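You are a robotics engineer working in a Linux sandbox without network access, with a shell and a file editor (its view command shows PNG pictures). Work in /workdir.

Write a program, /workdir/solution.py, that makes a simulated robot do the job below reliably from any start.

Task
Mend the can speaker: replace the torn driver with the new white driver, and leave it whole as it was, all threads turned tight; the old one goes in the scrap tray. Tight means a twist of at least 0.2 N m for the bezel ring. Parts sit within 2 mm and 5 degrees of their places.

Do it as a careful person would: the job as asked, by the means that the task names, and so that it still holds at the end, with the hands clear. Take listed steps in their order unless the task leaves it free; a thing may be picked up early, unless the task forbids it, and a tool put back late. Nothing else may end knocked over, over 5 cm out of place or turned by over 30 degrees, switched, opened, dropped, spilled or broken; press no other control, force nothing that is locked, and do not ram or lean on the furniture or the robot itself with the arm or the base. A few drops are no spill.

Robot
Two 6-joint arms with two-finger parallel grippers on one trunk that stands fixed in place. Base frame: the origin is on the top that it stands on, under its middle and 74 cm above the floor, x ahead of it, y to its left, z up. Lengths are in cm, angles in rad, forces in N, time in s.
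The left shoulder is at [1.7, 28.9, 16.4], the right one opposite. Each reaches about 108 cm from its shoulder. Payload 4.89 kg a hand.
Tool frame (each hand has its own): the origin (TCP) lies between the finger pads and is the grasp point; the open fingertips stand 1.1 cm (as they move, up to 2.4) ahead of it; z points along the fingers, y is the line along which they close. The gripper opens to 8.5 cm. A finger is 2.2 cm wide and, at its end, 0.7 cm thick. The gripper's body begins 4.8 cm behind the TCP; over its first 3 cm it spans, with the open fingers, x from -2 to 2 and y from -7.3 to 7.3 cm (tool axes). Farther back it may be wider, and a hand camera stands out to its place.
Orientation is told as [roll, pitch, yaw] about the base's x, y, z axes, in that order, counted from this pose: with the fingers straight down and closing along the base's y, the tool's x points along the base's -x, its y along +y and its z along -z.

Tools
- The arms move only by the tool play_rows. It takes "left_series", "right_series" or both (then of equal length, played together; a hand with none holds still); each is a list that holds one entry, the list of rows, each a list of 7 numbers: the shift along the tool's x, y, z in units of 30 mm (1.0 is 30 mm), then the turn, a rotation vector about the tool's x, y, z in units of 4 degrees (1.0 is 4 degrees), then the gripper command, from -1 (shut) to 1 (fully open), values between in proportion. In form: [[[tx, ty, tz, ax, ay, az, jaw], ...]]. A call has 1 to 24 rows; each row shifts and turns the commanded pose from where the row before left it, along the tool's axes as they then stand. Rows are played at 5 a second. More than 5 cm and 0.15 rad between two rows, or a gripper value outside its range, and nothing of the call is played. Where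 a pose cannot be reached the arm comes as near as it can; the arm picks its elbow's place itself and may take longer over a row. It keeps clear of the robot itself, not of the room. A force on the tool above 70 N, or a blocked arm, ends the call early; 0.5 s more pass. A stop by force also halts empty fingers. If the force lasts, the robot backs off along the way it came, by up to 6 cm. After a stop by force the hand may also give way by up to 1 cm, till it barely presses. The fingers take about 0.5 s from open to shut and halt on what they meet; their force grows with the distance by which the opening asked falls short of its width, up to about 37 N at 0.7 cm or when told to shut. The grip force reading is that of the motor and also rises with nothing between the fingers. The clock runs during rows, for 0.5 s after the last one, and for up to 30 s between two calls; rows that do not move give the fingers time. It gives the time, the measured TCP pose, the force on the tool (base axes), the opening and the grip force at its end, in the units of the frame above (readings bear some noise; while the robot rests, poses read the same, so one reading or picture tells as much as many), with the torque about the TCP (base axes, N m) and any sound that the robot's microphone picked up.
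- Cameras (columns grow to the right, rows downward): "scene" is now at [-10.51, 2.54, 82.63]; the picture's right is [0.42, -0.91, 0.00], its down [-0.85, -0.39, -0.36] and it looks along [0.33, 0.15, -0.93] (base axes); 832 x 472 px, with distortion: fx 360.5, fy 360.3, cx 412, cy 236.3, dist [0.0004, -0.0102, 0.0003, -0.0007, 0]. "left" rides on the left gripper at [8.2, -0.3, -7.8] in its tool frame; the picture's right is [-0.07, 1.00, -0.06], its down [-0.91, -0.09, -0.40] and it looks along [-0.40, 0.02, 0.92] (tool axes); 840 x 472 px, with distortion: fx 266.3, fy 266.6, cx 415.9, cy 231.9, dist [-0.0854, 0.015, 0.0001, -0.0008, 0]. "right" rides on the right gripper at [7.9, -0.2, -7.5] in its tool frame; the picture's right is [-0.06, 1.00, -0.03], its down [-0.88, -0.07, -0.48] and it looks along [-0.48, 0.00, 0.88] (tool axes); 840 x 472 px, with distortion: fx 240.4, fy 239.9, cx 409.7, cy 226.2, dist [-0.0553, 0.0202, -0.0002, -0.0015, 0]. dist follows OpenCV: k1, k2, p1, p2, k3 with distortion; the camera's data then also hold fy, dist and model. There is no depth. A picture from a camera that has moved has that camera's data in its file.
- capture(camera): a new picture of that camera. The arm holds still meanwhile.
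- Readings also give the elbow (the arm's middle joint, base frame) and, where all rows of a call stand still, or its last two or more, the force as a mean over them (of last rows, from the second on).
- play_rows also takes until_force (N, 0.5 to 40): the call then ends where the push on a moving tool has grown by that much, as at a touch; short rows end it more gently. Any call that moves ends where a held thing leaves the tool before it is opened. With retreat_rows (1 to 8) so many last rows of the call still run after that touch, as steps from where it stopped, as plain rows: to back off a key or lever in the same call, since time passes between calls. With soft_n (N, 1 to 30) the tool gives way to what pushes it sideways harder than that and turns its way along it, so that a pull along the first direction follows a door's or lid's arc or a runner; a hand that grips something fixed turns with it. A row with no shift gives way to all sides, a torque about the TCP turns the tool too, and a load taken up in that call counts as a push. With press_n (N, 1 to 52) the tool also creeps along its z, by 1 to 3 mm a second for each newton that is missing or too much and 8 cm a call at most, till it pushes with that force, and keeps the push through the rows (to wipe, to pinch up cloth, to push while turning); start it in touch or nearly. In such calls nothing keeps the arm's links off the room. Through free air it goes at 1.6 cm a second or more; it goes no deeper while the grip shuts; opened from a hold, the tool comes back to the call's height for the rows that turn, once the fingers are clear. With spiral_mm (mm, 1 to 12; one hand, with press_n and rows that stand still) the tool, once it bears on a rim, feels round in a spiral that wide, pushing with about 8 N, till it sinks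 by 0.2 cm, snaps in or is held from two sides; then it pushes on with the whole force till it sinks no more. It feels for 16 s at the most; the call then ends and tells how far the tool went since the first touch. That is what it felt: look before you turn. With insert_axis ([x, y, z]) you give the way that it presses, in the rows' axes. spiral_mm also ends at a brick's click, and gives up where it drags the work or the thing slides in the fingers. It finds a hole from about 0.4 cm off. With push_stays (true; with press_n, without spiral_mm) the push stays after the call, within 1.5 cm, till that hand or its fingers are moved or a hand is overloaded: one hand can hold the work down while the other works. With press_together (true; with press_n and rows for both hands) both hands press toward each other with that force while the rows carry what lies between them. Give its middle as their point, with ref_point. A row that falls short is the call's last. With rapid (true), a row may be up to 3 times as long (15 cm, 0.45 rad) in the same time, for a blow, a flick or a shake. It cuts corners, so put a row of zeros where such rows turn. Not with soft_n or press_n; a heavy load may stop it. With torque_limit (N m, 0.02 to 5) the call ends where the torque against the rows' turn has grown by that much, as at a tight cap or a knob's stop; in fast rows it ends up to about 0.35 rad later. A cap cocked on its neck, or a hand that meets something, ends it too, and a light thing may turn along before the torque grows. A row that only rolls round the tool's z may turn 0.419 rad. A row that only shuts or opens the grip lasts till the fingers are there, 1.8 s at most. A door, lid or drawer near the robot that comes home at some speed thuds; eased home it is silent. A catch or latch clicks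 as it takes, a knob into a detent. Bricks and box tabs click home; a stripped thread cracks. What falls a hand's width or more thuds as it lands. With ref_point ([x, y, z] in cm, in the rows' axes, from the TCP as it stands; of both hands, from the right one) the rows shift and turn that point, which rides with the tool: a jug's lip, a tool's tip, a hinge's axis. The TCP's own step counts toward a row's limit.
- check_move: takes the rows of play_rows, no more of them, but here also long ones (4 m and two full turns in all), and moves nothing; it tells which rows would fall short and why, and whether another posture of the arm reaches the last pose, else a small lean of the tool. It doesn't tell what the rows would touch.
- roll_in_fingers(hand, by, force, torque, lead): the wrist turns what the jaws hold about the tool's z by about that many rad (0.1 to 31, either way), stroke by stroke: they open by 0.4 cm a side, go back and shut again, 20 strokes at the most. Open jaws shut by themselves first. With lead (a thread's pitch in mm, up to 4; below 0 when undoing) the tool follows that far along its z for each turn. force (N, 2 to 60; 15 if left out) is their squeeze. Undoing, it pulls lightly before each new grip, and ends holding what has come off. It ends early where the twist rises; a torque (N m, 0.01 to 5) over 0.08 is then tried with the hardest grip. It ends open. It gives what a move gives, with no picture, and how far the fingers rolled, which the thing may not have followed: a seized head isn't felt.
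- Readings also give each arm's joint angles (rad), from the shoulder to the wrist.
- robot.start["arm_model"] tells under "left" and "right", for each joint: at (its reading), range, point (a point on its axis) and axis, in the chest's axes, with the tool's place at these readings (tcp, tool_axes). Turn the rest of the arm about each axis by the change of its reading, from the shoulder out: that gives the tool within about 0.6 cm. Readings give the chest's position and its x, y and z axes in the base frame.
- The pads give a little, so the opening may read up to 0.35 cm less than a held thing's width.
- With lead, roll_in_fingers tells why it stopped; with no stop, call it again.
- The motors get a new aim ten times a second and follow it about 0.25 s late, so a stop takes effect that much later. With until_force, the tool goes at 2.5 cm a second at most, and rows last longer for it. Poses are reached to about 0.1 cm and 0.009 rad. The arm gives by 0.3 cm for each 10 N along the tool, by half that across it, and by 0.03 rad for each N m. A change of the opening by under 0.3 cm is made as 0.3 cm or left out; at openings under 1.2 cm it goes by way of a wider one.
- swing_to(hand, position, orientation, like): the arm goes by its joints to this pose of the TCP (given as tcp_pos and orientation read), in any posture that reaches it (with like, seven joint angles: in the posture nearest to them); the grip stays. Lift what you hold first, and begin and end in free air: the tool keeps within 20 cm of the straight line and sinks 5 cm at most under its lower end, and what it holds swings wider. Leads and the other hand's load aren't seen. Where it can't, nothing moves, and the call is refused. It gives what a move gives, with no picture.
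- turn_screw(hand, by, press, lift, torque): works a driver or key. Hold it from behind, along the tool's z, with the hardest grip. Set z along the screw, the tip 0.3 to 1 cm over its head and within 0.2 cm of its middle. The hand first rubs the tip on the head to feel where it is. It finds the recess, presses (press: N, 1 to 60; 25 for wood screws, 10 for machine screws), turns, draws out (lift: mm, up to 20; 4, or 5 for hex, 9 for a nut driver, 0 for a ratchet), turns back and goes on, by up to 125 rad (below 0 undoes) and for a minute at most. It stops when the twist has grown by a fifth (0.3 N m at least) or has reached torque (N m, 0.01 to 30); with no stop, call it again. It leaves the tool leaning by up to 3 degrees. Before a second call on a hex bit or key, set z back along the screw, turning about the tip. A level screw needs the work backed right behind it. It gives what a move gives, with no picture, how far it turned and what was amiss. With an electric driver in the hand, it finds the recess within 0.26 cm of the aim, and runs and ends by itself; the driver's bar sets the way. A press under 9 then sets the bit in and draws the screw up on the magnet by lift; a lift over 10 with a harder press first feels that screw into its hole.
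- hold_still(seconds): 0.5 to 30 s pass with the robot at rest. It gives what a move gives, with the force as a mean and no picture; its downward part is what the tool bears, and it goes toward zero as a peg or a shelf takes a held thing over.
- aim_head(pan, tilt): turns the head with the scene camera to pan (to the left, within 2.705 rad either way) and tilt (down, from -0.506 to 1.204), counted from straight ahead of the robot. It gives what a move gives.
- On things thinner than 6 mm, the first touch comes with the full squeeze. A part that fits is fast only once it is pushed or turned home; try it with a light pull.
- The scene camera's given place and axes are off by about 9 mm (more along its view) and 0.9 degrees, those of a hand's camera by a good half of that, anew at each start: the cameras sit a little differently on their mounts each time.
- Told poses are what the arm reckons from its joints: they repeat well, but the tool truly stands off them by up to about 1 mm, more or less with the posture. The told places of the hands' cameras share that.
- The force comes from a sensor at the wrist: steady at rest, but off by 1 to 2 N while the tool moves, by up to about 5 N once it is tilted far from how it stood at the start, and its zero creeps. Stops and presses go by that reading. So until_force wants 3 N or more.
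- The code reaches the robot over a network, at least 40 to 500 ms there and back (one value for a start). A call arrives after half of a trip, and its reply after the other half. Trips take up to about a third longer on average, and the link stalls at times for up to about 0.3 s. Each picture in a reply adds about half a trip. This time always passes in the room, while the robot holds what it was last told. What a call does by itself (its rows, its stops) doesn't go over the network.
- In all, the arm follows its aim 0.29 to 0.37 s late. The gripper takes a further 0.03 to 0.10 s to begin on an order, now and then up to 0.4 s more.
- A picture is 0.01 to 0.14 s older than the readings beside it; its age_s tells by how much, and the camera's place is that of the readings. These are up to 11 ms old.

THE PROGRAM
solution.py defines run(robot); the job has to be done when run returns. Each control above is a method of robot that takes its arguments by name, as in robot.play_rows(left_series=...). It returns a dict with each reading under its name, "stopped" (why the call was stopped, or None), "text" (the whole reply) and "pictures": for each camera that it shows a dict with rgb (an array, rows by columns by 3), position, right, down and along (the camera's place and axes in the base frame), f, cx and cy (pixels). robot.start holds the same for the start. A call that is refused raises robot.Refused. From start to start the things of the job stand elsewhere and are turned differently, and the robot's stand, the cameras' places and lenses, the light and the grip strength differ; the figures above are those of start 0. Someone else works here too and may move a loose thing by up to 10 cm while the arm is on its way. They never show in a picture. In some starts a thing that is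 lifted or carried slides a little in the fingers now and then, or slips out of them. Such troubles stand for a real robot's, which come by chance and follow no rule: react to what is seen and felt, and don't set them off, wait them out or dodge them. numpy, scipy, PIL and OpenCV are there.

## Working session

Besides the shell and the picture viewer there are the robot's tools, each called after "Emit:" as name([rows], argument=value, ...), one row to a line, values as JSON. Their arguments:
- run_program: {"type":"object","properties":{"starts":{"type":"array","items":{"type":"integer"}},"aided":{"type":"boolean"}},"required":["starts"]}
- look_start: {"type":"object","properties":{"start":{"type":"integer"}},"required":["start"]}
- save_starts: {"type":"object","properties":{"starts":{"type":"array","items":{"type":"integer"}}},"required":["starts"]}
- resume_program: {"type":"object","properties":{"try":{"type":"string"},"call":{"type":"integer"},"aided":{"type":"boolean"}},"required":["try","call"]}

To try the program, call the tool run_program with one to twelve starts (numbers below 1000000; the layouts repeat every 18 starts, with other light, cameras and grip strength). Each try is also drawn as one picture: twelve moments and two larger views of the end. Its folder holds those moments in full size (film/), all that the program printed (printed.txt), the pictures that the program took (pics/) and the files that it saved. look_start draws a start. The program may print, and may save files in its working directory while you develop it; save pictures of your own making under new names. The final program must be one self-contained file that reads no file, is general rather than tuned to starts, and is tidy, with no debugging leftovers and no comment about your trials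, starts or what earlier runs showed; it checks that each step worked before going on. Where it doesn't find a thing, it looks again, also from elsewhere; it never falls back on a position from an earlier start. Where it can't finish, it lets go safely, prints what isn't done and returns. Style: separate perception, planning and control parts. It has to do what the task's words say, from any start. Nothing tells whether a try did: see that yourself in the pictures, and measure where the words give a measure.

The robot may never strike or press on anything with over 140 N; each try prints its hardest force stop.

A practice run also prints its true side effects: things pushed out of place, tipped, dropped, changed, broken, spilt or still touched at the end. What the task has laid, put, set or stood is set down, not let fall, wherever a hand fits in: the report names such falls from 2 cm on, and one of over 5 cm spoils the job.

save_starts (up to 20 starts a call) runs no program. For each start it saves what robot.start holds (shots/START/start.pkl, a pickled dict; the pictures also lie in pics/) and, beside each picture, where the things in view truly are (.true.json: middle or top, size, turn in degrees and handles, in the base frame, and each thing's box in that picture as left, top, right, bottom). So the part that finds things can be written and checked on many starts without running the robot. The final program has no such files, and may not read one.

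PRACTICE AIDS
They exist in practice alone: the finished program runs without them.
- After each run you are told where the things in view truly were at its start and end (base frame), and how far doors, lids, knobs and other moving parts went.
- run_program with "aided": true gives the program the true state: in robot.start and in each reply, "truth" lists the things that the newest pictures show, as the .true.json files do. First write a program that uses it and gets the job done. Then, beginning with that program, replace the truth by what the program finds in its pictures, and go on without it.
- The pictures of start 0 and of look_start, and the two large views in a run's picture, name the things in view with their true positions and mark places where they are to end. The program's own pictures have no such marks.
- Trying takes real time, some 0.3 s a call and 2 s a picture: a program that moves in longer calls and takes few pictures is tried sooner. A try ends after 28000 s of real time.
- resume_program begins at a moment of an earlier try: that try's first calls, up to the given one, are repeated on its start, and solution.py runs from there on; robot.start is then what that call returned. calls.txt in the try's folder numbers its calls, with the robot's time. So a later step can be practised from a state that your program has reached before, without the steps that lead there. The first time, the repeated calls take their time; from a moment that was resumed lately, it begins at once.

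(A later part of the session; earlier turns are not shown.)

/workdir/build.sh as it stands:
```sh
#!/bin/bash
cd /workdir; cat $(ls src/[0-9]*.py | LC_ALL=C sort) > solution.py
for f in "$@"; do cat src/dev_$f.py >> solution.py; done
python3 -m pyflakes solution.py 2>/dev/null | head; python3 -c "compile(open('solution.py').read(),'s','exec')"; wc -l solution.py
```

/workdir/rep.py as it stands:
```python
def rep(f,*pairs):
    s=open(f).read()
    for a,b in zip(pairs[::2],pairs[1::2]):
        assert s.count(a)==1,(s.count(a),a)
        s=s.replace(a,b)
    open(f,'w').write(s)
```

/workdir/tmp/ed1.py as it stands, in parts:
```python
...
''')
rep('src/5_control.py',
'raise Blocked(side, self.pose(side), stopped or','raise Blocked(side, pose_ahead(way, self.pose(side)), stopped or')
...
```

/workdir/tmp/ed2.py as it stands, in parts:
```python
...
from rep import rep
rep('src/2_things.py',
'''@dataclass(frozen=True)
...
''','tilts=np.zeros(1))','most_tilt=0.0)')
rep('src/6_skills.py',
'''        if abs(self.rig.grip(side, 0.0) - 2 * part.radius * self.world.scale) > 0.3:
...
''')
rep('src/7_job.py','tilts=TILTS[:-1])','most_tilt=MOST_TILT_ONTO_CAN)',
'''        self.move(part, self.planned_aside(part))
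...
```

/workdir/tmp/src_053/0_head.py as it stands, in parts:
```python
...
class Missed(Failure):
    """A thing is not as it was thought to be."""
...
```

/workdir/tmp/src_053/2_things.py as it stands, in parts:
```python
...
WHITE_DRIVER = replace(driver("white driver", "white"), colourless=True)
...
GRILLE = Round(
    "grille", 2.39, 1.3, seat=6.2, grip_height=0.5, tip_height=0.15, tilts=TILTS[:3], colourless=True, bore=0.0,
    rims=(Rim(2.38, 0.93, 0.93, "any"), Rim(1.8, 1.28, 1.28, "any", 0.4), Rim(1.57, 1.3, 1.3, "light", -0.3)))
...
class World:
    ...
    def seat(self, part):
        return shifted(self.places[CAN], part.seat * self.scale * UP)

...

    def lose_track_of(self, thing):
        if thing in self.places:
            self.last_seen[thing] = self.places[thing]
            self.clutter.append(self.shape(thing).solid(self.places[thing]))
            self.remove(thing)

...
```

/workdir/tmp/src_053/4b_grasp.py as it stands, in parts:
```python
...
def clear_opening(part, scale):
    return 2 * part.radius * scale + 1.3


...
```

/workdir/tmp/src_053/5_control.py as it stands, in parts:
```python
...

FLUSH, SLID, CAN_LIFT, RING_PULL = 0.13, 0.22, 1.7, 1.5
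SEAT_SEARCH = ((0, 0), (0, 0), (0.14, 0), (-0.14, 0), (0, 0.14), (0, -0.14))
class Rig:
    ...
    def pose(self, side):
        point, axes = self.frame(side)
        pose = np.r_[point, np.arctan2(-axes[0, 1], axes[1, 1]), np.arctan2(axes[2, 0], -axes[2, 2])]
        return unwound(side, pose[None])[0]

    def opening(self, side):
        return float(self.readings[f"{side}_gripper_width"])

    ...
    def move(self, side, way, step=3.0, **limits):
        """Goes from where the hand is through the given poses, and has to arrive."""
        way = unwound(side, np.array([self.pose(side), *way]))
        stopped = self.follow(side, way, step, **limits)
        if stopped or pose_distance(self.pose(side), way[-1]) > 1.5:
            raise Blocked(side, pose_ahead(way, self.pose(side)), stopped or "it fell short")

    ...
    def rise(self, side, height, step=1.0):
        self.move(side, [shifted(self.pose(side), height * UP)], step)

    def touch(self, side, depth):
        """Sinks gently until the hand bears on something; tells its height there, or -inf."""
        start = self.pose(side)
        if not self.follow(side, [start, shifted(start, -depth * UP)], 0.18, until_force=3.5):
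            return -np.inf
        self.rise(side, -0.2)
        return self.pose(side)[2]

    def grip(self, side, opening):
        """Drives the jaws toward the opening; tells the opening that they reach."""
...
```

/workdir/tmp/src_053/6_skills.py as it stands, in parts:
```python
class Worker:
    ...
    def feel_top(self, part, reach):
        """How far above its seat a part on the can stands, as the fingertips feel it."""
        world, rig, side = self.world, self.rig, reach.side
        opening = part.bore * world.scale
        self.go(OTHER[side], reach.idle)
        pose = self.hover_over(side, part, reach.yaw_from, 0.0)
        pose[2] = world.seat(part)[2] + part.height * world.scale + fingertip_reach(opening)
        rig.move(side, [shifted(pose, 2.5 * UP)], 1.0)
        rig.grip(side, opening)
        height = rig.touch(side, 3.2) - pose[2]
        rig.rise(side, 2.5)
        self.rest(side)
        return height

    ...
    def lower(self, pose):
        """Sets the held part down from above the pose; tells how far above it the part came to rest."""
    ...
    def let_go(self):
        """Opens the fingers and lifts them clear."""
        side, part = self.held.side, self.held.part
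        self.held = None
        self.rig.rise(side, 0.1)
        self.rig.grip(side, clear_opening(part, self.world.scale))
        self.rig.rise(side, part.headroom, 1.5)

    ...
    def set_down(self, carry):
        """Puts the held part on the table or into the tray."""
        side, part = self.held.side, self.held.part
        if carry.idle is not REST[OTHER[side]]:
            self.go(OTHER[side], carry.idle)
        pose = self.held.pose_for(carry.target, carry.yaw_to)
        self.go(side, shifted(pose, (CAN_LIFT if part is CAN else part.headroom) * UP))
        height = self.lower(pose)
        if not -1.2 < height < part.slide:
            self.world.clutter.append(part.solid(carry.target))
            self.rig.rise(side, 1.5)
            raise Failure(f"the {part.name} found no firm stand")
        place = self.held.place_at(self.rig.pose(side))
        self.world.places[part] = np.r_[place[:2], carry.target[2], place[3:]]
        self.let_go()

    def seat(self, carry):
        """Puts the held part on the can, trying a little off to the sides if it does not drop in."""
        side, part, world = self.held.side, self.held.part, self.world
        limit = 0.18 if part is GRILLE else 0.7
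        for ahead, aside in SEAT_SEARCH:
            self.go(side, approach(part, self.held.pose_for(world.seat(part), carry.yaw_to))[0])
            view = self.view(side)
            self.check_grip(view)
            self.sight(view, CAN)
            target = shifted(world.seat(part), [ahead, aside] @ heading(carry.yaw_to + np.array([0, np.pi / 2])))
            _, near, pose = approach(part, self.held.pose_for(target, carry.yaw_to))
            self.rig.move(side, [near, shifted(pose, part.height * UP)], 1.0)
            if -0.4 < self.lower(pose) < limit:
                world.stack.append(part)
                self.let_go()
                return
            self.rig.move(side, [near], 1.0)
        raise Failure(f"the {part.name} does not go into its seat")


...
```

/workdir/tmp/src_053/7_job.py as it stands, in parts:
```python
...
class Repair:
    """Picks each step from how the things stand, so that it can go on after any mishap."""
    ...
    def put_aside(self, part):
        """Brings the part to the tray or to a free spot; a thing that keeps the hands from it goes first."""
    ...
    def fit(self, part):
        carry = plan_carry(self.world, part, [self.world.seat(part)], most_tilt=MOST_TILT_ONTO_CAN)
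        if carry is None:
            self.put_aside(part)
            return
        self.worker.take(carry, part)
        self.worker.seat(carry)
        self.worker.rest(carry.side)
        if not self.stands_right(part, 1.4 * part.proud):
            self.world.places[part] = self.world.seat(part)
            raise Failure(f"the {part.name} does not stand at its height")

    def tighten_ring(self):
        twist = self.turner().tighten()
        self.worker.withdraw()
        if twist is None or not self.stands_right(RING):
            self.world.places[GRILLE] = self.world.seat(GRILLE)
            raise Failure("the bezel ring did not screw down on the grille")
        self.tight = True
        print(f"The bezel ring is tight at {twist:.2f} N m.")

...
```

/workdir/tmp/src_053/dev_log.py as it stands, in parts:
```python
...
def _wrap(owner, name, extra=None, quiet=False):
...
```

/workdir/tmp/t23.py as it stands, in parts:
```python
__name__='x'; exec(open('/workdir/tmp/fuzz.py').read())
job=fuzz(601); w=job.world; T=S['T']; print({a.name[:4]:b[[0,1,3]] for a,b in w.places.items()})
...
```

```bash
cd /workdir && cat src/1_robot.py | sed -n 1,140p; grep -n "def grasp_poses" -A16 src/4*.py; grep -h "passed its limit" runs/*/log.txt | wc -l; grep -h "shut_on(.* grille" runs/0{4,5}*/log.txt | python3 -c "
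import sys,re,numpy as np
R=[]
for l in sys.stdin:
    m=re.findall(r'\[([^\]]*)\]',l)
    if len(m)<2: continue
    p=np.array(m[0].split(),float); f=np.array(m[1].split(),float)
    if p[2]<4: R.append(np.r_[p[4],f])
R=np.array(R); print(len(R)); print(np.sort(R[:,3]))
"
```

```text
# ======================================================================================
# Model of the robot
# ======================================================================================

FULL_OPENING = 8.5
FINGERS_DOWN = np.diag([-1.0, 1.0, -1.0])
MIRROR = {"left": np.array([1.0, 1.0, 1.0]), "right": np.array([1.0, -1.0, 1.0])}
SHOULDER = np.array([6.0, 42.0, 16.4])
UPPER_ARM, FOREARM, WRIST_OFFSET, WRIST_LINK, HAND_LENGTH = 42.5, 39.2, 13.4, 10.0, 24.2
JOINT_RANGE = np.array([[-2.8, 2.8], [-1.5, 1.8], [0.3, 2.8], [-1.0, 4.6], [0.3, 2.8], [-2.95, 2.95]])
LINK_RADII = (9.4, 7.0, 7.5, 6.5, 5.3, 5.0, 5.0, 4.6)
LINK_BALLS = (3, 3, 9, 4, 10, 4, 4, 4)
LINK_MARGINS = (0.0, 2.1, 2.1, 2.1, 4.0, 0.0, 0.0, 0.0)
LINK_OF_BALL = np.repeat(np.arange(len(LINK_BALLS)), LINK_BALLS)
ALONG_LINK = np.concatenate([np.linspace(0, 1, count) for count in LINK_BALLS])


def dot(a, b):
    return np.einsum("...i,...i", a, b)


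def distance(a, b):
    """How far apart two places are on the table."""
    return np.linalg.norm(a[..., :2] - b[..., :2], axis=-1)


def heading(angle):
    """Level unit vectors that point along the given angles."""
    return np.stack([np.cos(angle), np.sin(angle), np.zeros_like(angle, dtype=float)], axis=-1)


def tool_axes(poses):
    """The tool's x, y and z axes as columns, for one pose or many."""
    yaw, tilt = poses[..., 3], poses[..., 4:]
    ahead, cos, sin = heading(yaw), np.cos(tilt), np.sin(tilt)
    return np.stack([sin * UP - cos * ahead, heading(yaw + np.pi / 2), -cos * UP - sin * ahead], axis=-1)


def shifted(poses, shift):
    return poses + np.asarray(shift) @ np.eye(3, 5)


def mirrored(side, left_pose):
    sign = MIRROR[side][1]
    return np.multiply(left_pose, [1, sign, 1, sign, 1])


def fingertip_reach(opening):
    """How far the fingertips stand ahead of the TCP; they swing on an arc as the jaws move."""
    swing = 0.6556 - (FULL_OPENING - opening) / 11.43
    return 1.1 + 5.45 * (np.sqrt(1 - swing ** 2) - 0.755)


def joint_angles(side, poses):
    """Elbow-up inverse kinematics; NaN where a pose is out of reach."""
    axes = tool_axes(poses)
    x, z = axes[:, :, 0] * MIRROR[side], axes[:, :, 2] * MIRROR[side]
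    wrist = poses[:, :3] * MIRROR[side] - HAND_LENGTH * z - SHOULDER
    with np.errstate(invalid="ignore"):
        pan = np.arctan2(wrist[:, 1], wrist[:, 0])
        pan += np.arcsin(WRIST_OFFSET / np.hypot(wrist[:, 0], wrist[:, 1]))
        ahead = heading(pan)
        pitch = np.arctan2(-dot(z, ahead), -z[:, 2])
        link = np.cos(pitch)[:, None] * ahead - np.sin(pitch)[:, None] * UP
        end = wrist - WRIST_LINK * link
        out, high = dot(end, ahead), end[:, 2]
        elbow = np.arccos((out ** 2 + high ** 2 - UPPER_ARM ** 2 - FOREARM ** 2) / (2 * UPPER_ARM * FOREARM))
        lift = np.arctan2(out, high) - np.arctan2(FOREARM * np.sin(elbow), UPPER_ARM + FOREARM * np.cos(elbow))
        bend = np.arccos(-dot(z, np.cross(UP, ahead)))
        roll = np.arctan2(dot(x, np.cross(z, link)), -dot(x, link))
    return np.c_[-pan, lift, elbow, lift + elbow - pitch, bend, roll]


def unwound(side, poses):
    """The same poses with the yaw counted as the wrist winds, so that they can be blended."""
    joints = np.nan_to_num(joint_angles(side, poses))
    wound = (joints[:, 5] - joints[:, 0]) * MIRROR[side][1]
    result = poses.copy()
    result[:, 3] += 2 * np.pi * np.round((wound - poses[:, 3]) / (2 * np.pi))
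    return result


def hand_balls(opening):
    """Balls [x, y, z, radius] in the tool frame that cover the gripper and its camera."""
    tip, half = fingertip_reach(opening), opening / 2
    one_side = [[x, half + 0.7, tip - back, 0.7] for back in (0.7, 1.65, 2.6, 3.6) for x in (-0.5, 0.5)]
    one_side += [[0, half + 0.7, tip - 5, 1.5], [0, half + 2.1, tip - 5.4, 1.5],
                 [0, half / 2 + 3.7, tip / 2 - 7, 1.5], [0, half / 7 + 5, tip - 9.9, 1.5],
                 [0, half / 3 + 1.3, -6.4, 2.1], [0, 2.6, -8.8, 2.3],
                 [-4.3, 0.8, -9, 1.45], [-4.3, 0.8, -11, 1.45]]
    middle = [[0, 0, -6.6, 2.1], [0, 0, -10.6, 3.8], [0, 0, -13, 3.9], [8.5, -0.2, -9, 1.9], [5.8, 0, -10.3, 1.2]]
    return np.vstack([one_side, np.array(one_side) * [1, -1, 1, 1], middle])


def arm_balls(side, poses, carried):
    """Centres (pose, ball, xyz) and radii of balls that cover an arm and the balls it carries."""
    joints = joint_angles(side, poses)
    axes = tool_axes(poses)
    ahead = heading(-joints[:, 0])
    inward = np.cross(ahead, UP)

    def pitched(angle):
        return np.sin(angle)[:, None] * ahead + np.cos(angle)[:, None] * UP

    upper = pitched(joints[:, 1])
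    fore = pitched(joints[:, 1] + joints[:, 2])
    link = pitched(joints[:, 1] + joints[:, 2] - joints[:, 3] + np.pi / 2)
    along = axes[:, :, 2] * MIRROR[side]
    shoulder = np.broadcast_to(SHOULDER, ahead.shape)
    elbow = shoulder + 0.7 * inward + UPPER_ARM * upper
    wrist1 = elbow + FOREARM * fore
    wrist2 = wrist1 + 12.7 * inward
    wrist3 = wrist2 + WRIST_LINK * link
    links = [(shoulder - 12 * UP, shoulder + UP),
             (shoulder + 5 * inward, shoulder + 15 * inward),
             (shoulder + 15 * inward - 2.5 * upper, shoulder + 15 * inward + UPPER_ARM * upper),
             (elbow + inward, elbow + 12 * inward),
             (elbow + 3 * fore, wrist1 - 2 * fore),
             (wrist1 - 2 * inward, wrist2 - 3 * inward),
             (wrist2 - 2 * link, wrist3 - 2 * link),
             (wrist3 - 2 * along, wrist3 + 8 * along)]
    starts, ends = np.transpose(links, (1, 2, 0, 3))[:, :, LINK_OF_BALL]
    centres = [(starts + ALONG_LINK[:, None] * (ends - starts)) * MIRROR[side],
               poses[:, None, :3] + carried[:, :3] @ axes.transpose(0, 2, 1)]
    return np.concatenate(centres, axis=1), np.r_[np.repeat(LINK_RADII, LINK_BALLS), carried[:, 3]]


@dataclass
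class Hand:
    """A hand's pose and opening, with balls in its tool frame that cover what it holds."""
    pose: np.ndarray
    opening: float = FULL_OPENING
    load: np.ndarray = field(default_factory=lambda: np.zeros((0, 4)))

    def balls(self):
        return np.vstack([hand_balls(self.opening), self.load])

    def margins(self):
        """For each of the arm's balls, the distance that the robot itself keeps from it."""
        return np.r_[np.repeat(LINK_MARGINS, LINK_BALLS), np.zeros(len(self.balls()))]
src/4b_grasp.py:5:def grasp_poses(part, place, yaws, tilt):
src/4b_grasp.py-6-    """Poses in which the pads lie on the part and the fingertips stay above what is under it.
src/4b_grasp.py-7-
src/4b_grasp.py-8-    The tilt is that in which the hand will set the part down.  A lying part is taken across its axis.
src/4b_grasp.py-9-    """
src/4b_grasp.py-10-    if part.lean:
src/4b_grasp.py-11-        square = place[3] + np.pi * np.round((yaws - place[3]) / np.pi)
src/4b_grasp.py-12-        yaws = np.clip(yaws, square - 10 * DEG, square + 10 * DEG)
src/4b_grasp.py-13-    scale, tilt = place[4], tilt + turn_at(part, place, yaws)
src/4b_grasp.py-14-    room = (part.grip_height - part.tip_height) * scale - 1.1 * abs(np.sin(tilt))
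src/4b_grasp.py-15-    ahead = fingertip_reach(2 * part.radius * scale) - np.clip(room / np.cos(tilt), 0.35, 1.1)
src/4b_grasp.py-16-    poses = np.stack(np.broadcast_arrays(*place[:3] + part.grip_height * scale * UP, yaws, tilt), axis=-1)
src/4b_grasp.py-17-    return shifted(poses, -ahead[..., None] * tool_axes(poses)[..., 2])
src/4b_grasp.py-18-
src/4b_grasp.py-19-
src/4b_grasp.py-20-def ways_to_take(shape, place):
src/4b_grasp.py-21-    """Shapes and places under which a toppled part can be taken: to be turned, as it lies, or from front and back."""
1
93
[-0.6 -0.5 -0.5 -0.5 -0.5 -0.4 -0.4 -0.4 -0.3 -0.3 -0.3 -0.2 -0.2 -0.2
 -0.2 -0.1 -0.1 -0.1 -0.1 -0.1 -0.1 -0.1 -0.1  0.   0.   0.   0.1  0.1
  0.1  0.1  0.1  0.1  0.2  0.2  0.2  0.2  0.2  0.2  0.2  0.2  0.2  0.3
  0.3  0.3  0.3  0.4  0.4  0.4  0.4  0.4  0.4  0.5  0.5  0.5  0.6  0.6
  0.6  0.6  0.6  0.6  0.6  0.7  0.7  0.7  0.7  0.8  0.8  0.8  0.8  0.9
  0.9  1.   1.1  1.1  1.1  1.3  1.4  1.4  1.9  2.6  2.6  3.1  3.1  3.3
  3.4  3.5  3.6  3.7  3.7  4.   4.3  5.   5.4]
```

```bash
cd /workdir && grep -B3 -A2 "passed its limit" runs/*/log.txt | cut -c1-220; python3 - <<'E'
import sys; sys.path[:0]=['/workdir/tmp','/workdir']
from rep import rep
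rep('src/6_skills.py',
'''        rig.grip(side, opening)
        height = rig.touch(side, 3.2) - pose[2]
        rig.rise(side, 2.5)
''',
'''        opening = rig.grip(side, opening)
        height = rig.touch(side, 3.2) - pose[2]
        wedged = rig.opening(side) > opening + 0.12
        if wedged:
            rig.grip(side, clear_opening(part, world.scale))
        rig.rise(side, 2.5)
''',
'''            if -0.4 < self.lower(pose) < limit:
                world.stack.append(part)
                self.let_go()
                return
            self.rig.move(side, [near], 1.0)
''',
'''            height = self.lower(pose)
            if -SUNK < height < limit:
                world.stack.append(part)
                self.let_go()
                return
            self.rig.move(side, [near], 1.0)
        if world.stack and height <= -SUNK:
            world.places[world.stack[-1]] = world.seat(world.stack[-1])
            raise Missed(world.stack[-1], "is no longer on the can")
''')
rep('src/5_control.py','FLUSH, SLID, CAN_LIFT, RING_PULL = 0.13, 0.22, 1.7, 1.5','FLUSH, SUNK, SLID, CAN_LIFT, RING_PULL = 0.13, 0.4, 0.22, 1.7, 1.5')
rep('src/2_things.py','seat=6.2, grip_height=0.5, tip_height=0.15,','seat=6.2, grip_height=0.58, tip_height=0.23,')
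E
./build.sh log; cat src/dev_drop.py src/dev_len.py
```

```text
runs/018_start100/log.txt-1793.3 #1211     twist() -> -1.01 yaw -60.4 F[-4.3 38.1 17. ] M[ 0.54 -0.42  0.48] | F[  7.1 -29.2  -1.4] M[1.48 0.54 0.66]
runs/018_start100/log.txt-1793.3 #1211     -> False 
runs/018_start100/log.txt-1799.4 #1214     shut_on(left bezel ring) -> None w 5.47 [20.8   1.4   7.28 -0.55 -0.36] [-13.3  21.2  24.3]
runs/018_start100/log.txt:1803.6 #1215     STOP stopped in row 18 (left hand): the force on the tool passed its limit at 74 N (the readings are from after the
runs/018_start100/log.txt-1803.6 #1215    stroke(-0.52 -2.09 0.00 0.09 0.20) -> [1.30 True] F[-0.2  0.8  0.7] M[ 0.1  -0.08  0.01] u[-16.1   7.3   1.9] -0.60 | F[ 2.3 -4.6 -3. ] M[0.49 0.45 0.43]
runs/018_start100/log.txt-1803.6 #1215    firm_up(0.00)
2041 solution.py
# ---------------- development: let carried parts fall to practise the recovery ----------------
_D = dict(armed=None, left={TORN_DRIVER: 1, WHITE_DRIVER: 2, GRILLE: 1, RING: 1}, R=None)
_take0 = Worker.take
def _take1(s, carry, part):
    toppled = part in s.world.toppled or (part is GRILLE and WHITE_DRIVER not in s.world.stack)
    _take0(s, carry, part)
    _D['R'] = _D['R'] or np.random.default_rng(int(abs(s.world.table) * 1e6))
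    if _D['left'].get(part) and not toppled: _D['left'][part] -= 1; _D['armed'] = (carry.side, part)
Worker.take = _take1
_play0 = Rig.play
def _play1(s, side, rows, **k):
    if not _D['armed'] or _D['armed'][0] != side or len(rows) < 3: return _play0(s, side, rows, **k)
    R, part = _D['R'], _D['armed'][1]; _D['armed'] = None
    n = R.integers(1, min(len(rows), 21)); rows = np.array(rows)[:n + 3]
    rows[:n, 3:5] += np.clip(R.normal(0, 1.5, 2) / n, -.4, .4); rows[:, 3:6] *= 0.9
    rows[n:, 6] = 2 * (s.opening(side) + 0.5) / FULL_OPENING - 1
    _play0(s, side, rows); log('DROP', part.name, s.pose(side)); s.rise(side, 1.0); s.rise(side, 0.1)
    return 'practice drop'
Rig.play = _play1
MOST_STEPS = 44; _L['most'] = 1500
_rec = Repair.recover; _seen = []
def _rec1(s, f=None):
    _seen.append(str(f))
    if len(_seen) > 2 and len(set(_seen[-3:])) == 1 and 'practice' not in str(f): raise RuntimeError('stuck')
    if 'no room' in str(f): pickle.dump(dict(table=s.world.table, scale=s.world.scale, edge=s.world.front_edge, places={a.name: b for a, b in s.world.places.items()}, stack=[p.name for p in s.world.stack], toppled={a.name: (b.lean, b.turn) for a, b in s.world.toppled.items()}), open('stuck.pkl', 'wb'))
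    _rec(s, f)
Repair.recover = _rec1

# ---------------- development: topple a driver to practise the recovery ----------------
_take0 = Worker.take
_done = set()
def _take1(s, carry, part):
    _take0(s, carry, part)
    R = np.random.default_rng(int(abs(s.world.table) * 1e6) + len(_done))
    if part in FAULTY(s) and part not in _done:
        _done.add(part)
        spots = free_spots(s.world, part, (s.world.place(CAN) + s.held.place + carry.target) / 3, 3.0)[:12]
        for _ in range(200):
            spot = spots[R.integers(len(spots))]
            pose = np.r_[spot[:3] + 2.9 * UP, R.uniform(-2, 2), carry.tilt + R.choice([-1, 1]) * 58 * DEG]
            pose = shifted(pose, -1.9 * tool_axes(pose)[:, 2])
            if s.space(carry.side).gap([pose, shifted(pose, 4 * UP)], Hand(pose, 6.0)).min() > 0.8: break
        s.go(carry.side, shifted(pose, 3 * UP)); s.rig.move(carry.side, [pose], 1.0)
        s.rig.grip(carry.side, 6.2); s.rig.rise(carry.side, 4.0)
        raise Failure('practice topple of the ' + part.name)
Worker.take = _take1
FAULTY = lambda s: (TORN_DRIVER, WHITE_DRIVER)
_w0 = ways_to_take; _n = [3]
def ways_to_take(shape, place):
    w = _w0(shape, place); _n[0] -= 1
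    return [w[2], w[1], w[0]] if len(w) == 3 and _n[0] >= 0 else w
```

```bash
cd /workdir && cat > src/dev_wedge.py <<'E'

# ---------------- development: wedge the fingers, and take the driver out behind the model's back ----------------
object.__setattr__(WHITE_DRIVER, 'bore', 4.1)
_fit0 = Repair.fit; _once = []
def _fit1(s, part):
    try: _fit0(s, part)
    finally:
        if part is WHITE_DRIVER: object.__setattr__(WHITE_DRIVER, 'bore', 3.85)
    if part is WHITE_DRIVER and not _once:
        _once.append(1); s.put_aside(part); s.cramped.pop(); del s.world.places[part]; s.world.stack.append(part)
Repair.fit = _fit1
_wrap(Rig, 'grip', None, True)
E
./build.sh log wedge
```

```text
2053 solution.py
```

Emit:
run_program(starts=[3016,242,243,244], aided=true)

```text
start 3016: the program ran to its end; ended at 363 s after 217 calls; force stops 0; side effects: none; picture: runs/068_start3016/film.png
truly, at the start (base frame, cm): can speaker middle [19.1, 3.4, 2.4], turned 121.0 degrees; white driver middle [17.8, -11.3, 0.8], turned 12.0 degrees; domed grille middle [19.1, 3.4, 6.4], turned 121.0 degrees; bezel ring middle [19.1, 3.4, 5.8], turned 121.0 degrees; scrap top [9.0, 17.3, -0.1], turned 116.0 degrees
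truly, at the end (base frame, cm): can speaker middle [19.1, 3.5, 2.4], turned 122.0 degrees; white driver middle [17.0, -5.9, 0.8], turned 12.0 degrees; domed grille middle [23.1, 10.0, 0.2], turned 121.0 degrees; bezel ring middle [25.0, -3.9, 0.7], turned 126.0 degrees; torn driver middle [9.0, 17.4, 1.2], turned 121.0 degrees; scrap top [9.0, 17.4, -0.1], turned 116.0 degrees; spares board middle [11.3, -23.1, 0.0], turned 69.0 degrees; scrap tray middle [9.0, 17.4, 0.5], turned 116.0 degrees
                                ~~~~~~~~~~~~~^^
IndexError: pop from empty list

start 242: the program ran to its end; ended at 441 s after 261 calls; force stops 0; side effects: none; picture: runs/068_start242/film.png
truly, at the start (base frame, cm): can speaker middle [9.5, 8.7, 2.4], turned -100.0 degrees; white driver middle [14.4, -2.5, 0.9], turned 32.0 degrees; domed grille middle [9.5, 8.7, 6.4], turned -100.0 degrees; bezel ring middle [9.5, 8.7, 5.8], turned -34.0 degrees; scrap top [12.2, -17.4, 0.0], turned -78.0 degrees; leaflet middle [40.1, 5.6, 12.5], turned -98.0 degrees
truly, at the end (base frame, cm): can speaker middle [21.0, 2.0, 2.4], turned -101.0 degrees; white driver middle [25.2, 10.0, 0.9], turned 32.0 degrees; domed grille middle [21.1, 18.0, 1.1], turned -101.0 degrees; bezel ring middle [23.0, -5.7, 0.8], turned 56.0 degrees; torn driver middle [11.7, -15.3, 1.2], turned -101.0 degrees; scrap top [12.3, -17.4, 0.0], turned -78.0 degrees; leaflet middle [40.1, 5.6, 12.5], turned -98.0 degrees; spares board middle [18.3, 21.3, 0.0], turned -57.0 degrees; scrap tray middle [12.3, -17.4, 0.5], turned -78.0 degrees
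                                ~~~~~~~~~~~~~^^
IndexError: pop from empty list

start 243: the program ran to its end; ended at 509 s after 264 calls; force stops 0; side effects: none; picture: runs/068_start243/film.png
truly, at the start (base frame, cm): can speaker middle [9.7, -7.3, 2.1], turned -137.0 degrees; white driver middle [15.0, -2.8, 0.6], turned -172.0 degrees; domed grille middle [9.7, -7.3, 6.0], turned -137.0 degrees; bezel ring middle [9.7, -7.3, 5.4], turned -137.0 degrees; scrap top [10.3, -21.7, -0.3], turned -81.0 degrees; leaflet middle [37.1, 4.8, 12.6], turned -95.0 degrees
truly, at the end (base frame, cm): can speaker middle [19.0, 1.9, 2.1], turned -147.0 degrees; white driver middle [12.9, -4.0, 0.6], turned -172.0 degrees; domed grille middle [21.0, -8.1, 0.0], turned -147.0 degrees; bezel ring middle [21.1, 12.0, 0.5], turned -28.0 degrees; torn driver middle [10.2, -22.0, 1.0], turned -147.0 degrees; scrap top [10.3, -21.7, -0.3], turned -81.0 degrees; leaflet middle [37.1, 4.8, 12.6], turned -95.0 degrees; spares board middle [13.2, 23.1, -0.2], turned -66.0 degrees; scrap tray middle [10.3, -21.7, 0.3], turned -81.0 degrees
                                ~~~~~~~~~~~~~^^
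IndexError: pop from empty list

start 244: the program ran to its end; ended at 402 s after 224 calls; force stops 0; side effects: none; picture: runs/068_start244/film.png
truly, at the start (base frame, cm): can speaker middle [19.1, 3.4, 2.4], turned 121.0 degrees; white driver middle [17.8, -11.3, 0.8], turned 12.0 degrees; domed grille middle [19.1, 3.4, 6.4], turned 121.0 degrees; bezel ring middle [19.1, 3.4, 5.8], turned 121.0 degrees; scrap top [9.0, 17.3, -0.1], turned 116.0 degrees
truly, at the end (base frame, cm): can speaker middle [19.2, 3.5, 2.4], turned 121.0 degrees; white driver middle [27.0, 4.0, 0.8], turned 11.0 degrees; domed grille middle [23.1, 11.9, 0.2], turned 121.0 degrees; bezel ring middle [24.8, -3.9, 0.7], turned 125.0 degrees; torn driver middle [8.7, 17.3, 1.2], turned 122.0 degrees; scrap top [9.0, 17.3, -0.1], turned 116.0 degrees; spares board middle [11.3, -23.1, 0.0], turned 69.0 degrees; scrap tray middle [9.0, 17.3, 0.5], turned 116.0 degrees
                                ~~~~~~~~~~~~~^^
IndexError: pop from empty list
```

```bash
cd /workdir && for d in runs/068_*; do echo == $d; grep -A16 "feel_top(white" $d/log.txt | grep -v " go(\|look\|sight" | cut -c1-150; done; sed -i 's/ s.cramped.pop();//' src/dev_wedge.py; diff -r src tmp/src_053 | head -60; ./build.sh log wedge
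```

```text
== runs/068_start242
 393.7 #230    feel_top(white driver Carry(left t0 0>0 [20.94  1.97  5.76]))
 394.8 #231     grip(left 5.64) -> 5.69 
 396.9 #233        truth white driver [21.0, 1.9, 4.7] yaw 32.0 tilt 0
 400.5 #236     grip(left 4.08) -> 4.08 
 404.4 #237      STOP stopped in row 17 (left hand): the force on the tool changed by as much as was asked; the commanded pose now l
 405.5 #238     touch(left 3.20) -> 8.13 F[-0.9 -0.9  4.9] M[0.16 0.02 0.03]
 406.9 #239     rest(left)
 410.3 #241      grip(left 8.50) -> 8.47 
 410.3 #241      grip(right 8.50) -> 8.52 
 410.3 #241     -> -0.16 
 410.3 #241    -> True 
== runs/068_start243
 457.2 #236    feel_top(white driver Carry(left t0 0>0 [19.03  1.96  5.33]))
 458.6 #237     grip(left 5.54) -> 5.52 
 461.1 #239        truth white driver [18.9, 1.9, 4.4] yaw -172.0 tilt 0
 465.6 #242     grip(left 3.99) -> 4.03 
 469.7 #243      STOP stopped in row 17 (left hand): the force on the tool changed by as much as was asked; the commanded pose now l
 470.9 #244     touch(left 3.20) -> 7.77 F[-1.5  1.2  5.9] M[-0.05 -0.08  0.02]
 472.4 #245     rest(left)
 476.6 #247      grip(left 8.50) -> 8.51 
 476.6 #247      grip(right 8.50) -> 8.51 
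 476.6 #247     -> -0.10 
 476.6 #247    -> True 
== runs/068_start244
 349.2 #190    feel_top(white driver Carry(left t0 0>0 [19.14  3.45  5.72]))
 350.5 #191     grip(left 5.71) -> 5.73 
 352.7 #193        truth white driver [19.1, 3.5, 4.7] yaw 12.0 tilt 0
 356.6 #196     grip(left 4.15) -> 4.11 
 360.5 #197      STOP stopped in row 16 (left hand): the force on the tool changed by as much as was asked; the commanded pose now l
 361.5 #198     touch(left 3.20) -> 8.04 F[-0.7  0.5  1.4] M[ 0.06 -0.1   0.  ]
 362.7 #199     grip(left 5.71) -> 5.76 
 364.2 #200     rest(left)
 367.9 #202      grip(left 8.50) -> 8.52 
 367.9 #202      grip(right 8.50) -> 8.52 
 367.9 #202     -> -0.21 
== runs/068_start3016
 315.1 #184    feel_top(white driver Carry(left t0 0>0 [19.11  3.41  5.73]))
 316.2 #185     grip(left 5.72) -> 5.74 
 318.2 #187        truth white driver [19.1, 3.4, 4.7] yaw 13.0 tilt 0
 321.6 #190     grip(left 4.16) -> 4.22 
 325.4 #191      STOP stopped in row 16 (left hand): the force on the tool changed by as much as was asked; the commanded pose now l
 326.3 #192     touch(left 3.20) -> 8.21 F[-1.3 -0.1  4.1] M[ 0.07 -0.08  0.02]
 327.5 #193     rest(left)
 330.9 #195      grip(left 8.50) -> 8.51 
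 330.9 #195      grip(right 8.50) -> 8.51 
 330.9 #195     -> -0.04 
 330.9 #195    -> True 
diff -r src/2_things.py tmp/src_053/2_things.py
132c132
<     "grille", 2.39, 1.3, seat=6.2, grip_height=0.58, tip_height=0.23, tilts=TILTS[:3], colourless=True, bore=0.0,
---
>     "grille", 2.39, 1.3, seat=6.2, grip_height=0.5, tip_height=0.15, tilts=TILTS[:3], colourless=True, bore=0.0,
diff -r src/5_control.py tmp/src_053/5_control.py
5c5
< FLUSH, SUNK, SLID, CAN_LIFT, RING_PULL = 0.13, 0.4, 0.22, 1.7, 1.5
---
> FLUSH, SLID, CAN_LIFT, RING_PULL = 0.13, 0.22, 1.7, 1.5
diff -r src/6_skills.py tmp/src_053/6_skills.py
181c181
<         opening = rig.grip(side, opening)
---
>         rig.grip(side, opening)
183,185d182
<         wedged = rig.opening(side) > opening + 0.12
<         if wedged:
<             rig.grip(side, clear_opening(part, world.scale))
283,284c280
<             height = self.lower(pose)
<             if -SUNK < height < limit:
---
>             if -0.4 < self.lower(pose) < limit:
289,291d284
<         if world.stack and height <= -SUNK:
<             world.places[world.stack[-1]] = world.seat(world.stack[-1])
<             raise Missed(world.stack[-1], "is no longer on the can")
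Only in src: dev_wedge.py
2053 solution.py
```

Emit:
run_program(starts=[242,244], aided=true)

```text
start 242: the program ran to its end; ended at 697 s after 456 calls; force stops 0; side effects: none; picture: runs/069_start242/film.png
truly, at the start (base frame, cm): can speaker middle [9.5, 8.7, 2.4], turned -100.0 degrees; white driver middle [14.4, -2.5, 0.9], turned 32.0 degrees; domed grille middle [9.5, 8.7, 6.4], turned -100.0 degrees; bezel ring middle [9.5, 8.7, 5.8], turned -34.0 degrees; scrap top [12.2, -17.4, 0.0], turned -78.0 degrees; leaflet middle [40.1, 5.6, 12.5], turned -98.0 degrees
truly, at the end (base frame, cm): can speaker middle [21.0, 4.0, 2.4], turned -100.0 degrees; white driver middle [15.5, -3.6, 0.9], turned 31.0 degrees; domed grille middle [18.0, 22.3, 1.1], turned -104.0 degrees; bezel ring middle [23.1, -3.9, 0.8], turned 61.0 degrees; torn driver middle [11.9, -15.3, 1.2], turned -101.0 degrees; scrap top [12.2, -17.4, 0.0], turned -78.0 degrees; leaflet middle [40.1, 5.6, 12.5], turned -98.0 degrees; spares board middle [18.3, 21.3, 0.0], turned -57.0 degrees; scrap tray middle [12.2, -17.4, 0.5], turned -78.0 degrees
Trouble: the can is not where it was
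Trouble: the left hand was held up (stopped in row 8 (left hand): the force on the tool changed by as much as was asked; the commanded pose now lies on the row's line, as far along as the tool got)
Trouble: the grille is not between the left hand's fingers
Trouble: the grille is not between the left hand's fingers
Trouble: the grille is not between the left hand's fingers
Trouble: the grille is not between the left hand's fingers
Trouble: the grille is not between the left hand's fingers
Not done: the speaker is not closed tight; the speaker is not back at its place

start 244: the program ran to its end; ended at 837 s after 484 calls; force stops 0; side effects: none; picture: runs/069_start244/film.png
truly, at the start (base frame, cm): can speaker middle [19.1, 3.4, 2.4], turned 121.0 degrees; white driver middle [17.8, -11.3, 0.8], turned 12.0 degrees; domed grille middle [19.1, 3.4, 6.4], turned 121.0 degrees; bezel ring middle [19.1, 3.4, 5.8], turned 121.0 degrees; scrap top [9.0, 17.3, -0.1], turned 116.0 degrees
truly, at the end (base frame, cm): can speaker middle [19.1, 3.6, 2.4], turned 120.0 degrees; domed grille middle [19.2, 3.6, 6.4], turned 121.0 degrees; bezel ring middle [19.1, 3.6, 5.8], turned -146.0 degrees; torn driver middle [9.0, 17.3, 1.2], turned 121.0 degrees; scrap top [9.0, 17.4, -0.1], turned 116.0 degrees; spares board middle [11.3, -23.1, 0.0], turned 69.0 degrees; scrap tray middle [9.0, 17.4, 0.5], turned 116.0 degrees
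Trouble: the white driver is no longer on the can
The bezel ring is tight at 0.70 N m.
The speaker is mended.
```

View /workdir/runs/053_start3011/film.png

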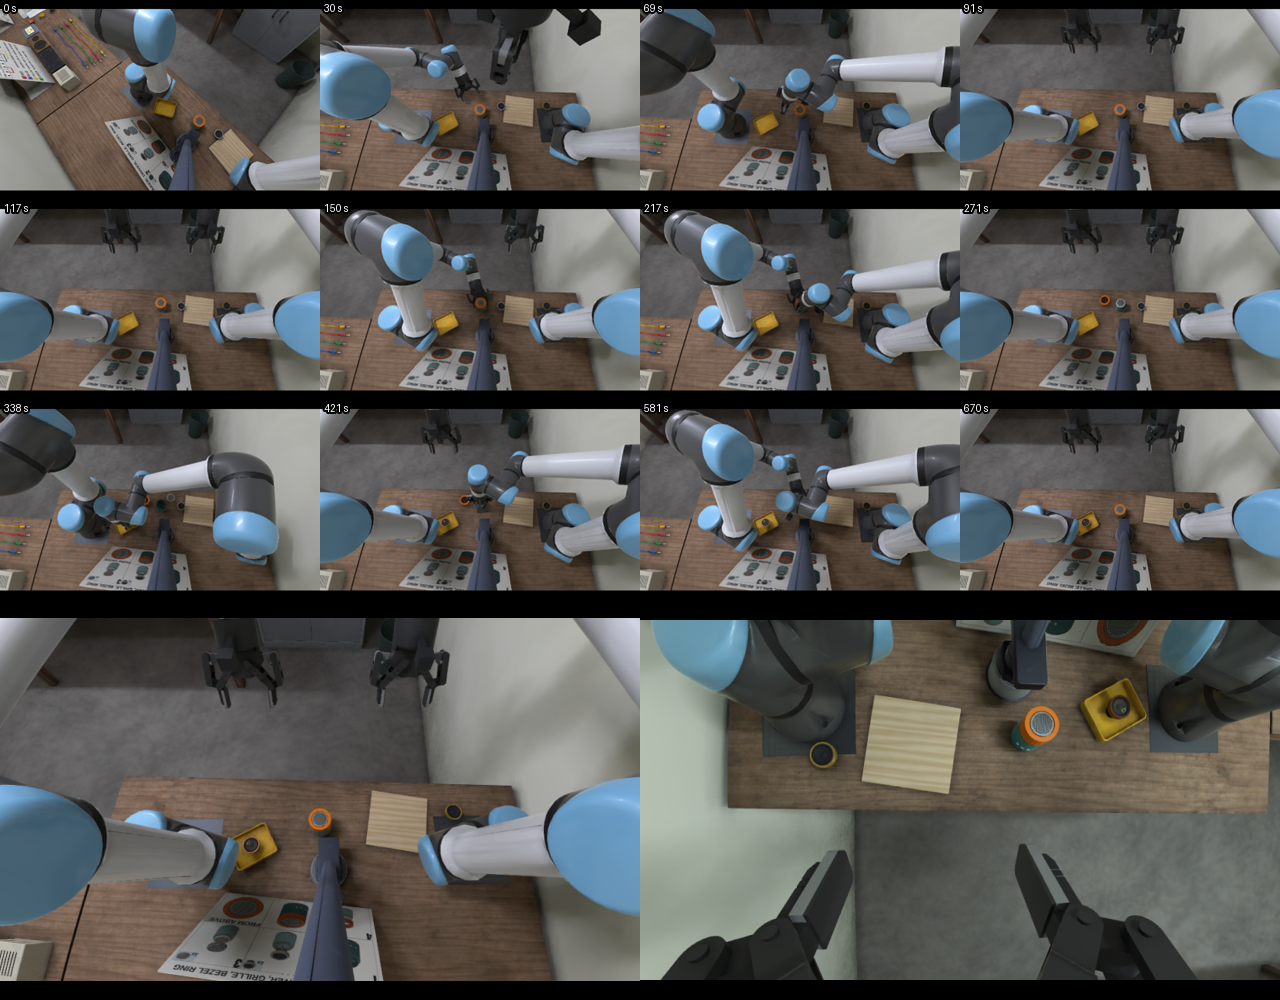

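```bash
cd /workdir && n=$(grep -n "FAIL" runs/069_start242/log.txt | head -1 | cut -d: -f1); sed -n "$((n-22)),$((n+125))p" runs/069_start242/log.txt | grep -v " grip(\| go(\| rest(" | cut -c1-175
```

```text
 443.2 #262       truth domed grille [23.5, 3.9, 12.0] yaw -101.0 tilt 0
 443.2 #262    check_grip()
 443.2 #262     look grille pic 46 moved [-0.04 -0.02  0.  ] err [-0.14  0.04  0.03] score 0.62
 443.2 #262    sight(can)
 443.2 #262     look can pic 46 moved [-0.03  0.02  0.  ] err [-0.1  -0.01 -0.03] score 0.34
 449.1 #264      STOP stopped in row 13 (left hand): the force on the tool changed by as much as was asked; the commanded pose now l
 450.0 #265     touch(left 2.72) -> 7.62 F[-0.8  0.5  5.3] M[-0.09  0.    0.01]
 450.0 #265    lower([20.91  4.03  8.17  0.   -0.  ]) -> -0.55 
 452.7 #268    check_grip()
 452.7 #268     look grille pic 47 moved [-0.01  0.03  0.  ] err [-0.13  0.03  0.01] score 0.62
 452.7 #268    sight(can)
 452.7 #268     look can pic 47 moved [0.   0.03 0.  ] err [-0.09  0.02 -0.03] score 0.34
 458.4 #270      STOP stopped in row 13 (left hand): the force on the tool changed by as much as was asked; the commanded pose now l
 459.3 #271     touch(left 2.70) -> 7.66 F[-1.3 -0.6  5.2] M[ 0.11 -0.01  0.04]
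 459.3 #271    lower([20.93  4.04  8.17  0.   -0.  ]) -> -0.51 
 462.0 #274    check_grip()
 462.0 #274     look grille pic 48 moved [ 0.05 -0.03  0.  ] err [-0.12 -0.02  0.01] score 0.64
 462.0 #274    sight(can)
 462.0 #274     look can pic 48 moved None err  score 0.33
 462.0 #274     FAIL sight(can) the can is not where it was
 462.0 #274  recover()
 462.0 #274   note_loss()
 462.0 #274    -> False 
 462.0 #274   put_aside(grille)
 462.0 #274    planned(grille [] [[25.   12.   -0.43  0.    1.  ] [21.   18.    0.47  0.    1.  ] [19.   16.    0.47  0.    1.  ]]) -> Carry(left t0 0>0 [21.   18.    0.47]) 
 462.0 #274    move(grille Carry(left t0 0>0 [21.   18.    0.47]))
 462.0 #274     set_down(Carry(left t0 0>0 [21.   18.    0.47]))
 473.4 #280        STOP stopped in row 8 (left hand): the force on the tool changed by as much as was asked; the commanded pose now li
 474.3 #281       touch(left 4.72) -> 2.85 F[-1.8  0.8  8.6] M[0.18 0.08 0.02]
 474.3 #281      lower([20.98 18.04  2.9   0.   -0.  ]) -> -0.05 
 474.3 #281      let_go()
 481.8 #286   withdraw()
 481.8 #286    back_off(right)
 481.8 #286    back_off(left)
 481.8 #286  survey()
 481.8 #287      truth domed grille [21.2, 18.0, 1.1] yaw -100.0 tilt 0
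 481.8 #288  fit(grille)
 481.8 #288   take(Carry(left t0 0>0 [20.91  4.02  5.74]) grille)
 481.8 #288    reach_for(left grille 0.00 0.00)
 485.7 #291     sight(grille)
 485.7 #291      look grille pic 51 moved [ 0.04 -0.04  0.  ] err [-0.15 -0.03 -0.03] score 0.80
 489.8 #293     STOP stopped in row 8 (left hand): the force on the tool changed by as much as was asked; the commanded pose now li
 489.8 #293     FAIL reach_for(left grille 0.00 0.00) the left hand was held up (stopped in row 8 (left hand): the force on the tool changed by as much as was asked; the comma
 489.8 #293  recover()
 489.8 #293   note_loss()
 489.8 #293    -> False 
 489.8 #293   withdraw()
 489.8 #293    back_off(left)
 494.9 #296    back_off(right)
 494.9 #296  survey()
 494.9 #297      truth domed grille [18.0, 22.3, 1.1] yaw -104.0 tilt 0
 514.9 #316   anywhere grille pic 52 8 Round [14.76 -2.72 -0.43  0.    1.  ] err [ -3.24 -25.02  -0.93] 1s
 514.9 #316  fit(grille)
 514.9 #316   take(Carry(left t0 20>20 [20.91  4.02  5.74]) grille)
 514.9 #316    reach_for(left grille 0.35 0.00)
 521.3 #319     sight(grille)
 521.3 #319      look grille pic 60 moved [0.94 0.68 0.  ] err [ -2.3  -24.34  -0.93] score 0.80
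 527.5 #323      FAIL shut_on(left grille) the grille is not between the left hand's fingers
 527.5 #323  recover()
 527.5 #323   note_loss()
 527.5 #323    -> False 
 527.5 #323   withdraw()
 527.5 #323    back_off(left)
 534.2 #327    back_off(right)
 534.2 #327  survey()
 534.2 #328      truth white driver [15.2, -2.3, 0.9] yaw 31.0 tilt 0
 554.4 #347   anywhere grille pic 61 8 Round [14.88 -2.98 -0.43  0.    1.  ] err [ -3.12 -25.28  -0.93] 1s
 554.4 #347  fit(grille)
 554.4 #347   take(Carry(left t0 20>20 [20.91  4.02  5.74]) grille)
 554.4 #347    reach_for(left grille 0.35 0.00)
 560.4 #350     sight(grille)
 560.4 #350      look grille pic 69 moved [0.93 0.63 0.  ] err [ -2.19 -24.65  -0.93] score 0.80
 568.5 #356      FAIL shut_on(left grille) the grille is not between the left hand's fingers
 568.5 #356  recover()
 568.5 #356   note_loss()
 568.5 #356    -> False 
 568.5 #356   withdraw()
 568.5 #356    back_off(left)
 575.4 #360    back_off(right)
 575.4 #360  survey()
 575.4 #361      truth white driver [15.3, -2.6, 0.9] yaw 31.0 tilt 0
```

```bash
cd /workdir && python3 - <<'E'
import sys; sys.path[:0]=['/workdir/tmp','/workdir']
from rep import rep
rep('src/6_skills.py',
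'''        if world.stack and height <= -SUNK:
            world.places[world.stack[-1]] = world.seat(world.stack[-1])
            raise Missed(world.stack[-1], "is no longer on the can")
''',
'''            if world.stack and height <= -SUNK:
                world.doubt(world.stack[-1])
                raise Missed(world.stack[-1], "is no longer on the can")
''')
rep('src/2_things.py','''    def lose_track_of(self, thing):
''','''    def doubt(self, part):
        """Notes that a part on the can is not properly seated."""
        self.places[part] = self.seat(part)

    def lose_track_of(self, thing):
''')
rep('src/7_job.py','self.world.places[part] = self.world.seat(part)','self.world.doubt(part)','self.world.places[GRILLE] = self.world.seat(GRILLE)','self.world.doubt(GRILLE)')
E
grep -h "found\|mount" runs/069_start242/log.txt | head -14 | cut -c1-200
python3 - <<'E'
import re,glob,numpy as np
H={}
for f in sorted(glob.glob('/workdir/runs/0[3-6]*/log.txt')):
    part=None;ins=False
    for l in open(f):
        m=re.search(r' fit\((.*)\)',l)
        if m and 'FAIL' not in l: part=m.group(1)
        if ' seat(' in l: ins=True
        if 'set_down(' in l: ins=False
        m=re.search(r'lower\(.*-> (\S+)',l)
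        if m and ins: H.setdefault(part,[]).append((float(m.group(1)),f.split('/')[-2]))
for p,v in H.items(): print(p,len(v),[x for x in sorted(v) if not x[1].startswith('069')][:6])
E
```

```text
   8.5 #10     found scrap tray pic 4 [ 12.18 -18.     0.    -1.39   1.  ] err [-0.02 -0.6   0.4 ]
   8.5 #10     found spares board pic 4 [18.7  20.4   0.   -1.    0.94] err [ 0.4 -0.9  0.4]
   8.5 #10     found can pic 4 [9.9  8.   0.   0.   1.03] err [ 0.4 -0.7  0.4]
   8.5 #10     found white driver pic 4 [14.6  -3.2   0.    0.    1.03] err [ 0.2 -0.7  0.4]
  69.1 #40    mount (array([ 0.23,  0.25, -0.04]), array([ 0.31, -0.54,  0.41])) (array([-0.43,  0.84, -0.33]), array([0.31, 0.26, 0.5 ])) [9.45 8.67 7.04] 0.995 {'name': 'bezel ring', 'centre': [9.5,
  69.1 #45     found scrap tray pic 21 [ 12.18 -17.55  -0.43  -1.39   1.  ] err [-0.02 -0.15 -0.03]
  69.1 #45     found spares board pic 21 [18.4  21.15 -0.43 -1.    0.94] err [ 0.1  -0.15 -0.03]
  69.1 #45     found white driver pic 21 [14.5  -2.4  -0.43  0.    1.  ] err [ 0.1   0.1  -0.03]
 261.6 #139    found white driver pic 30 [  6.7  -10.5   -0.43   0.     1.  ] err [-7.7  -8.   -0.03]
white driver 134 [(-0.06, '050_start208'), (-0.05, '044_start180'), (-0.05, '045_start193'), (-0.05, '051_start220'), (-0.04, '039_start155'), (-0.04, '041_start154')]
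grille 182 [(-0.52, '035_start116'), (-0.14, '047_start201'), (-0.11, '042_start147'), (-0.1, '050_start216'), (-0.09, '038_start144'), (-0.09, '044_start180')]
bezel ring 145 [(0.1, '043_start161'), (0.2, '040_start150'), (0.2, '042_start154'), (0.21, '035_start112'), (0.22, '035_start118'), (0.23, '043_start163')]
```

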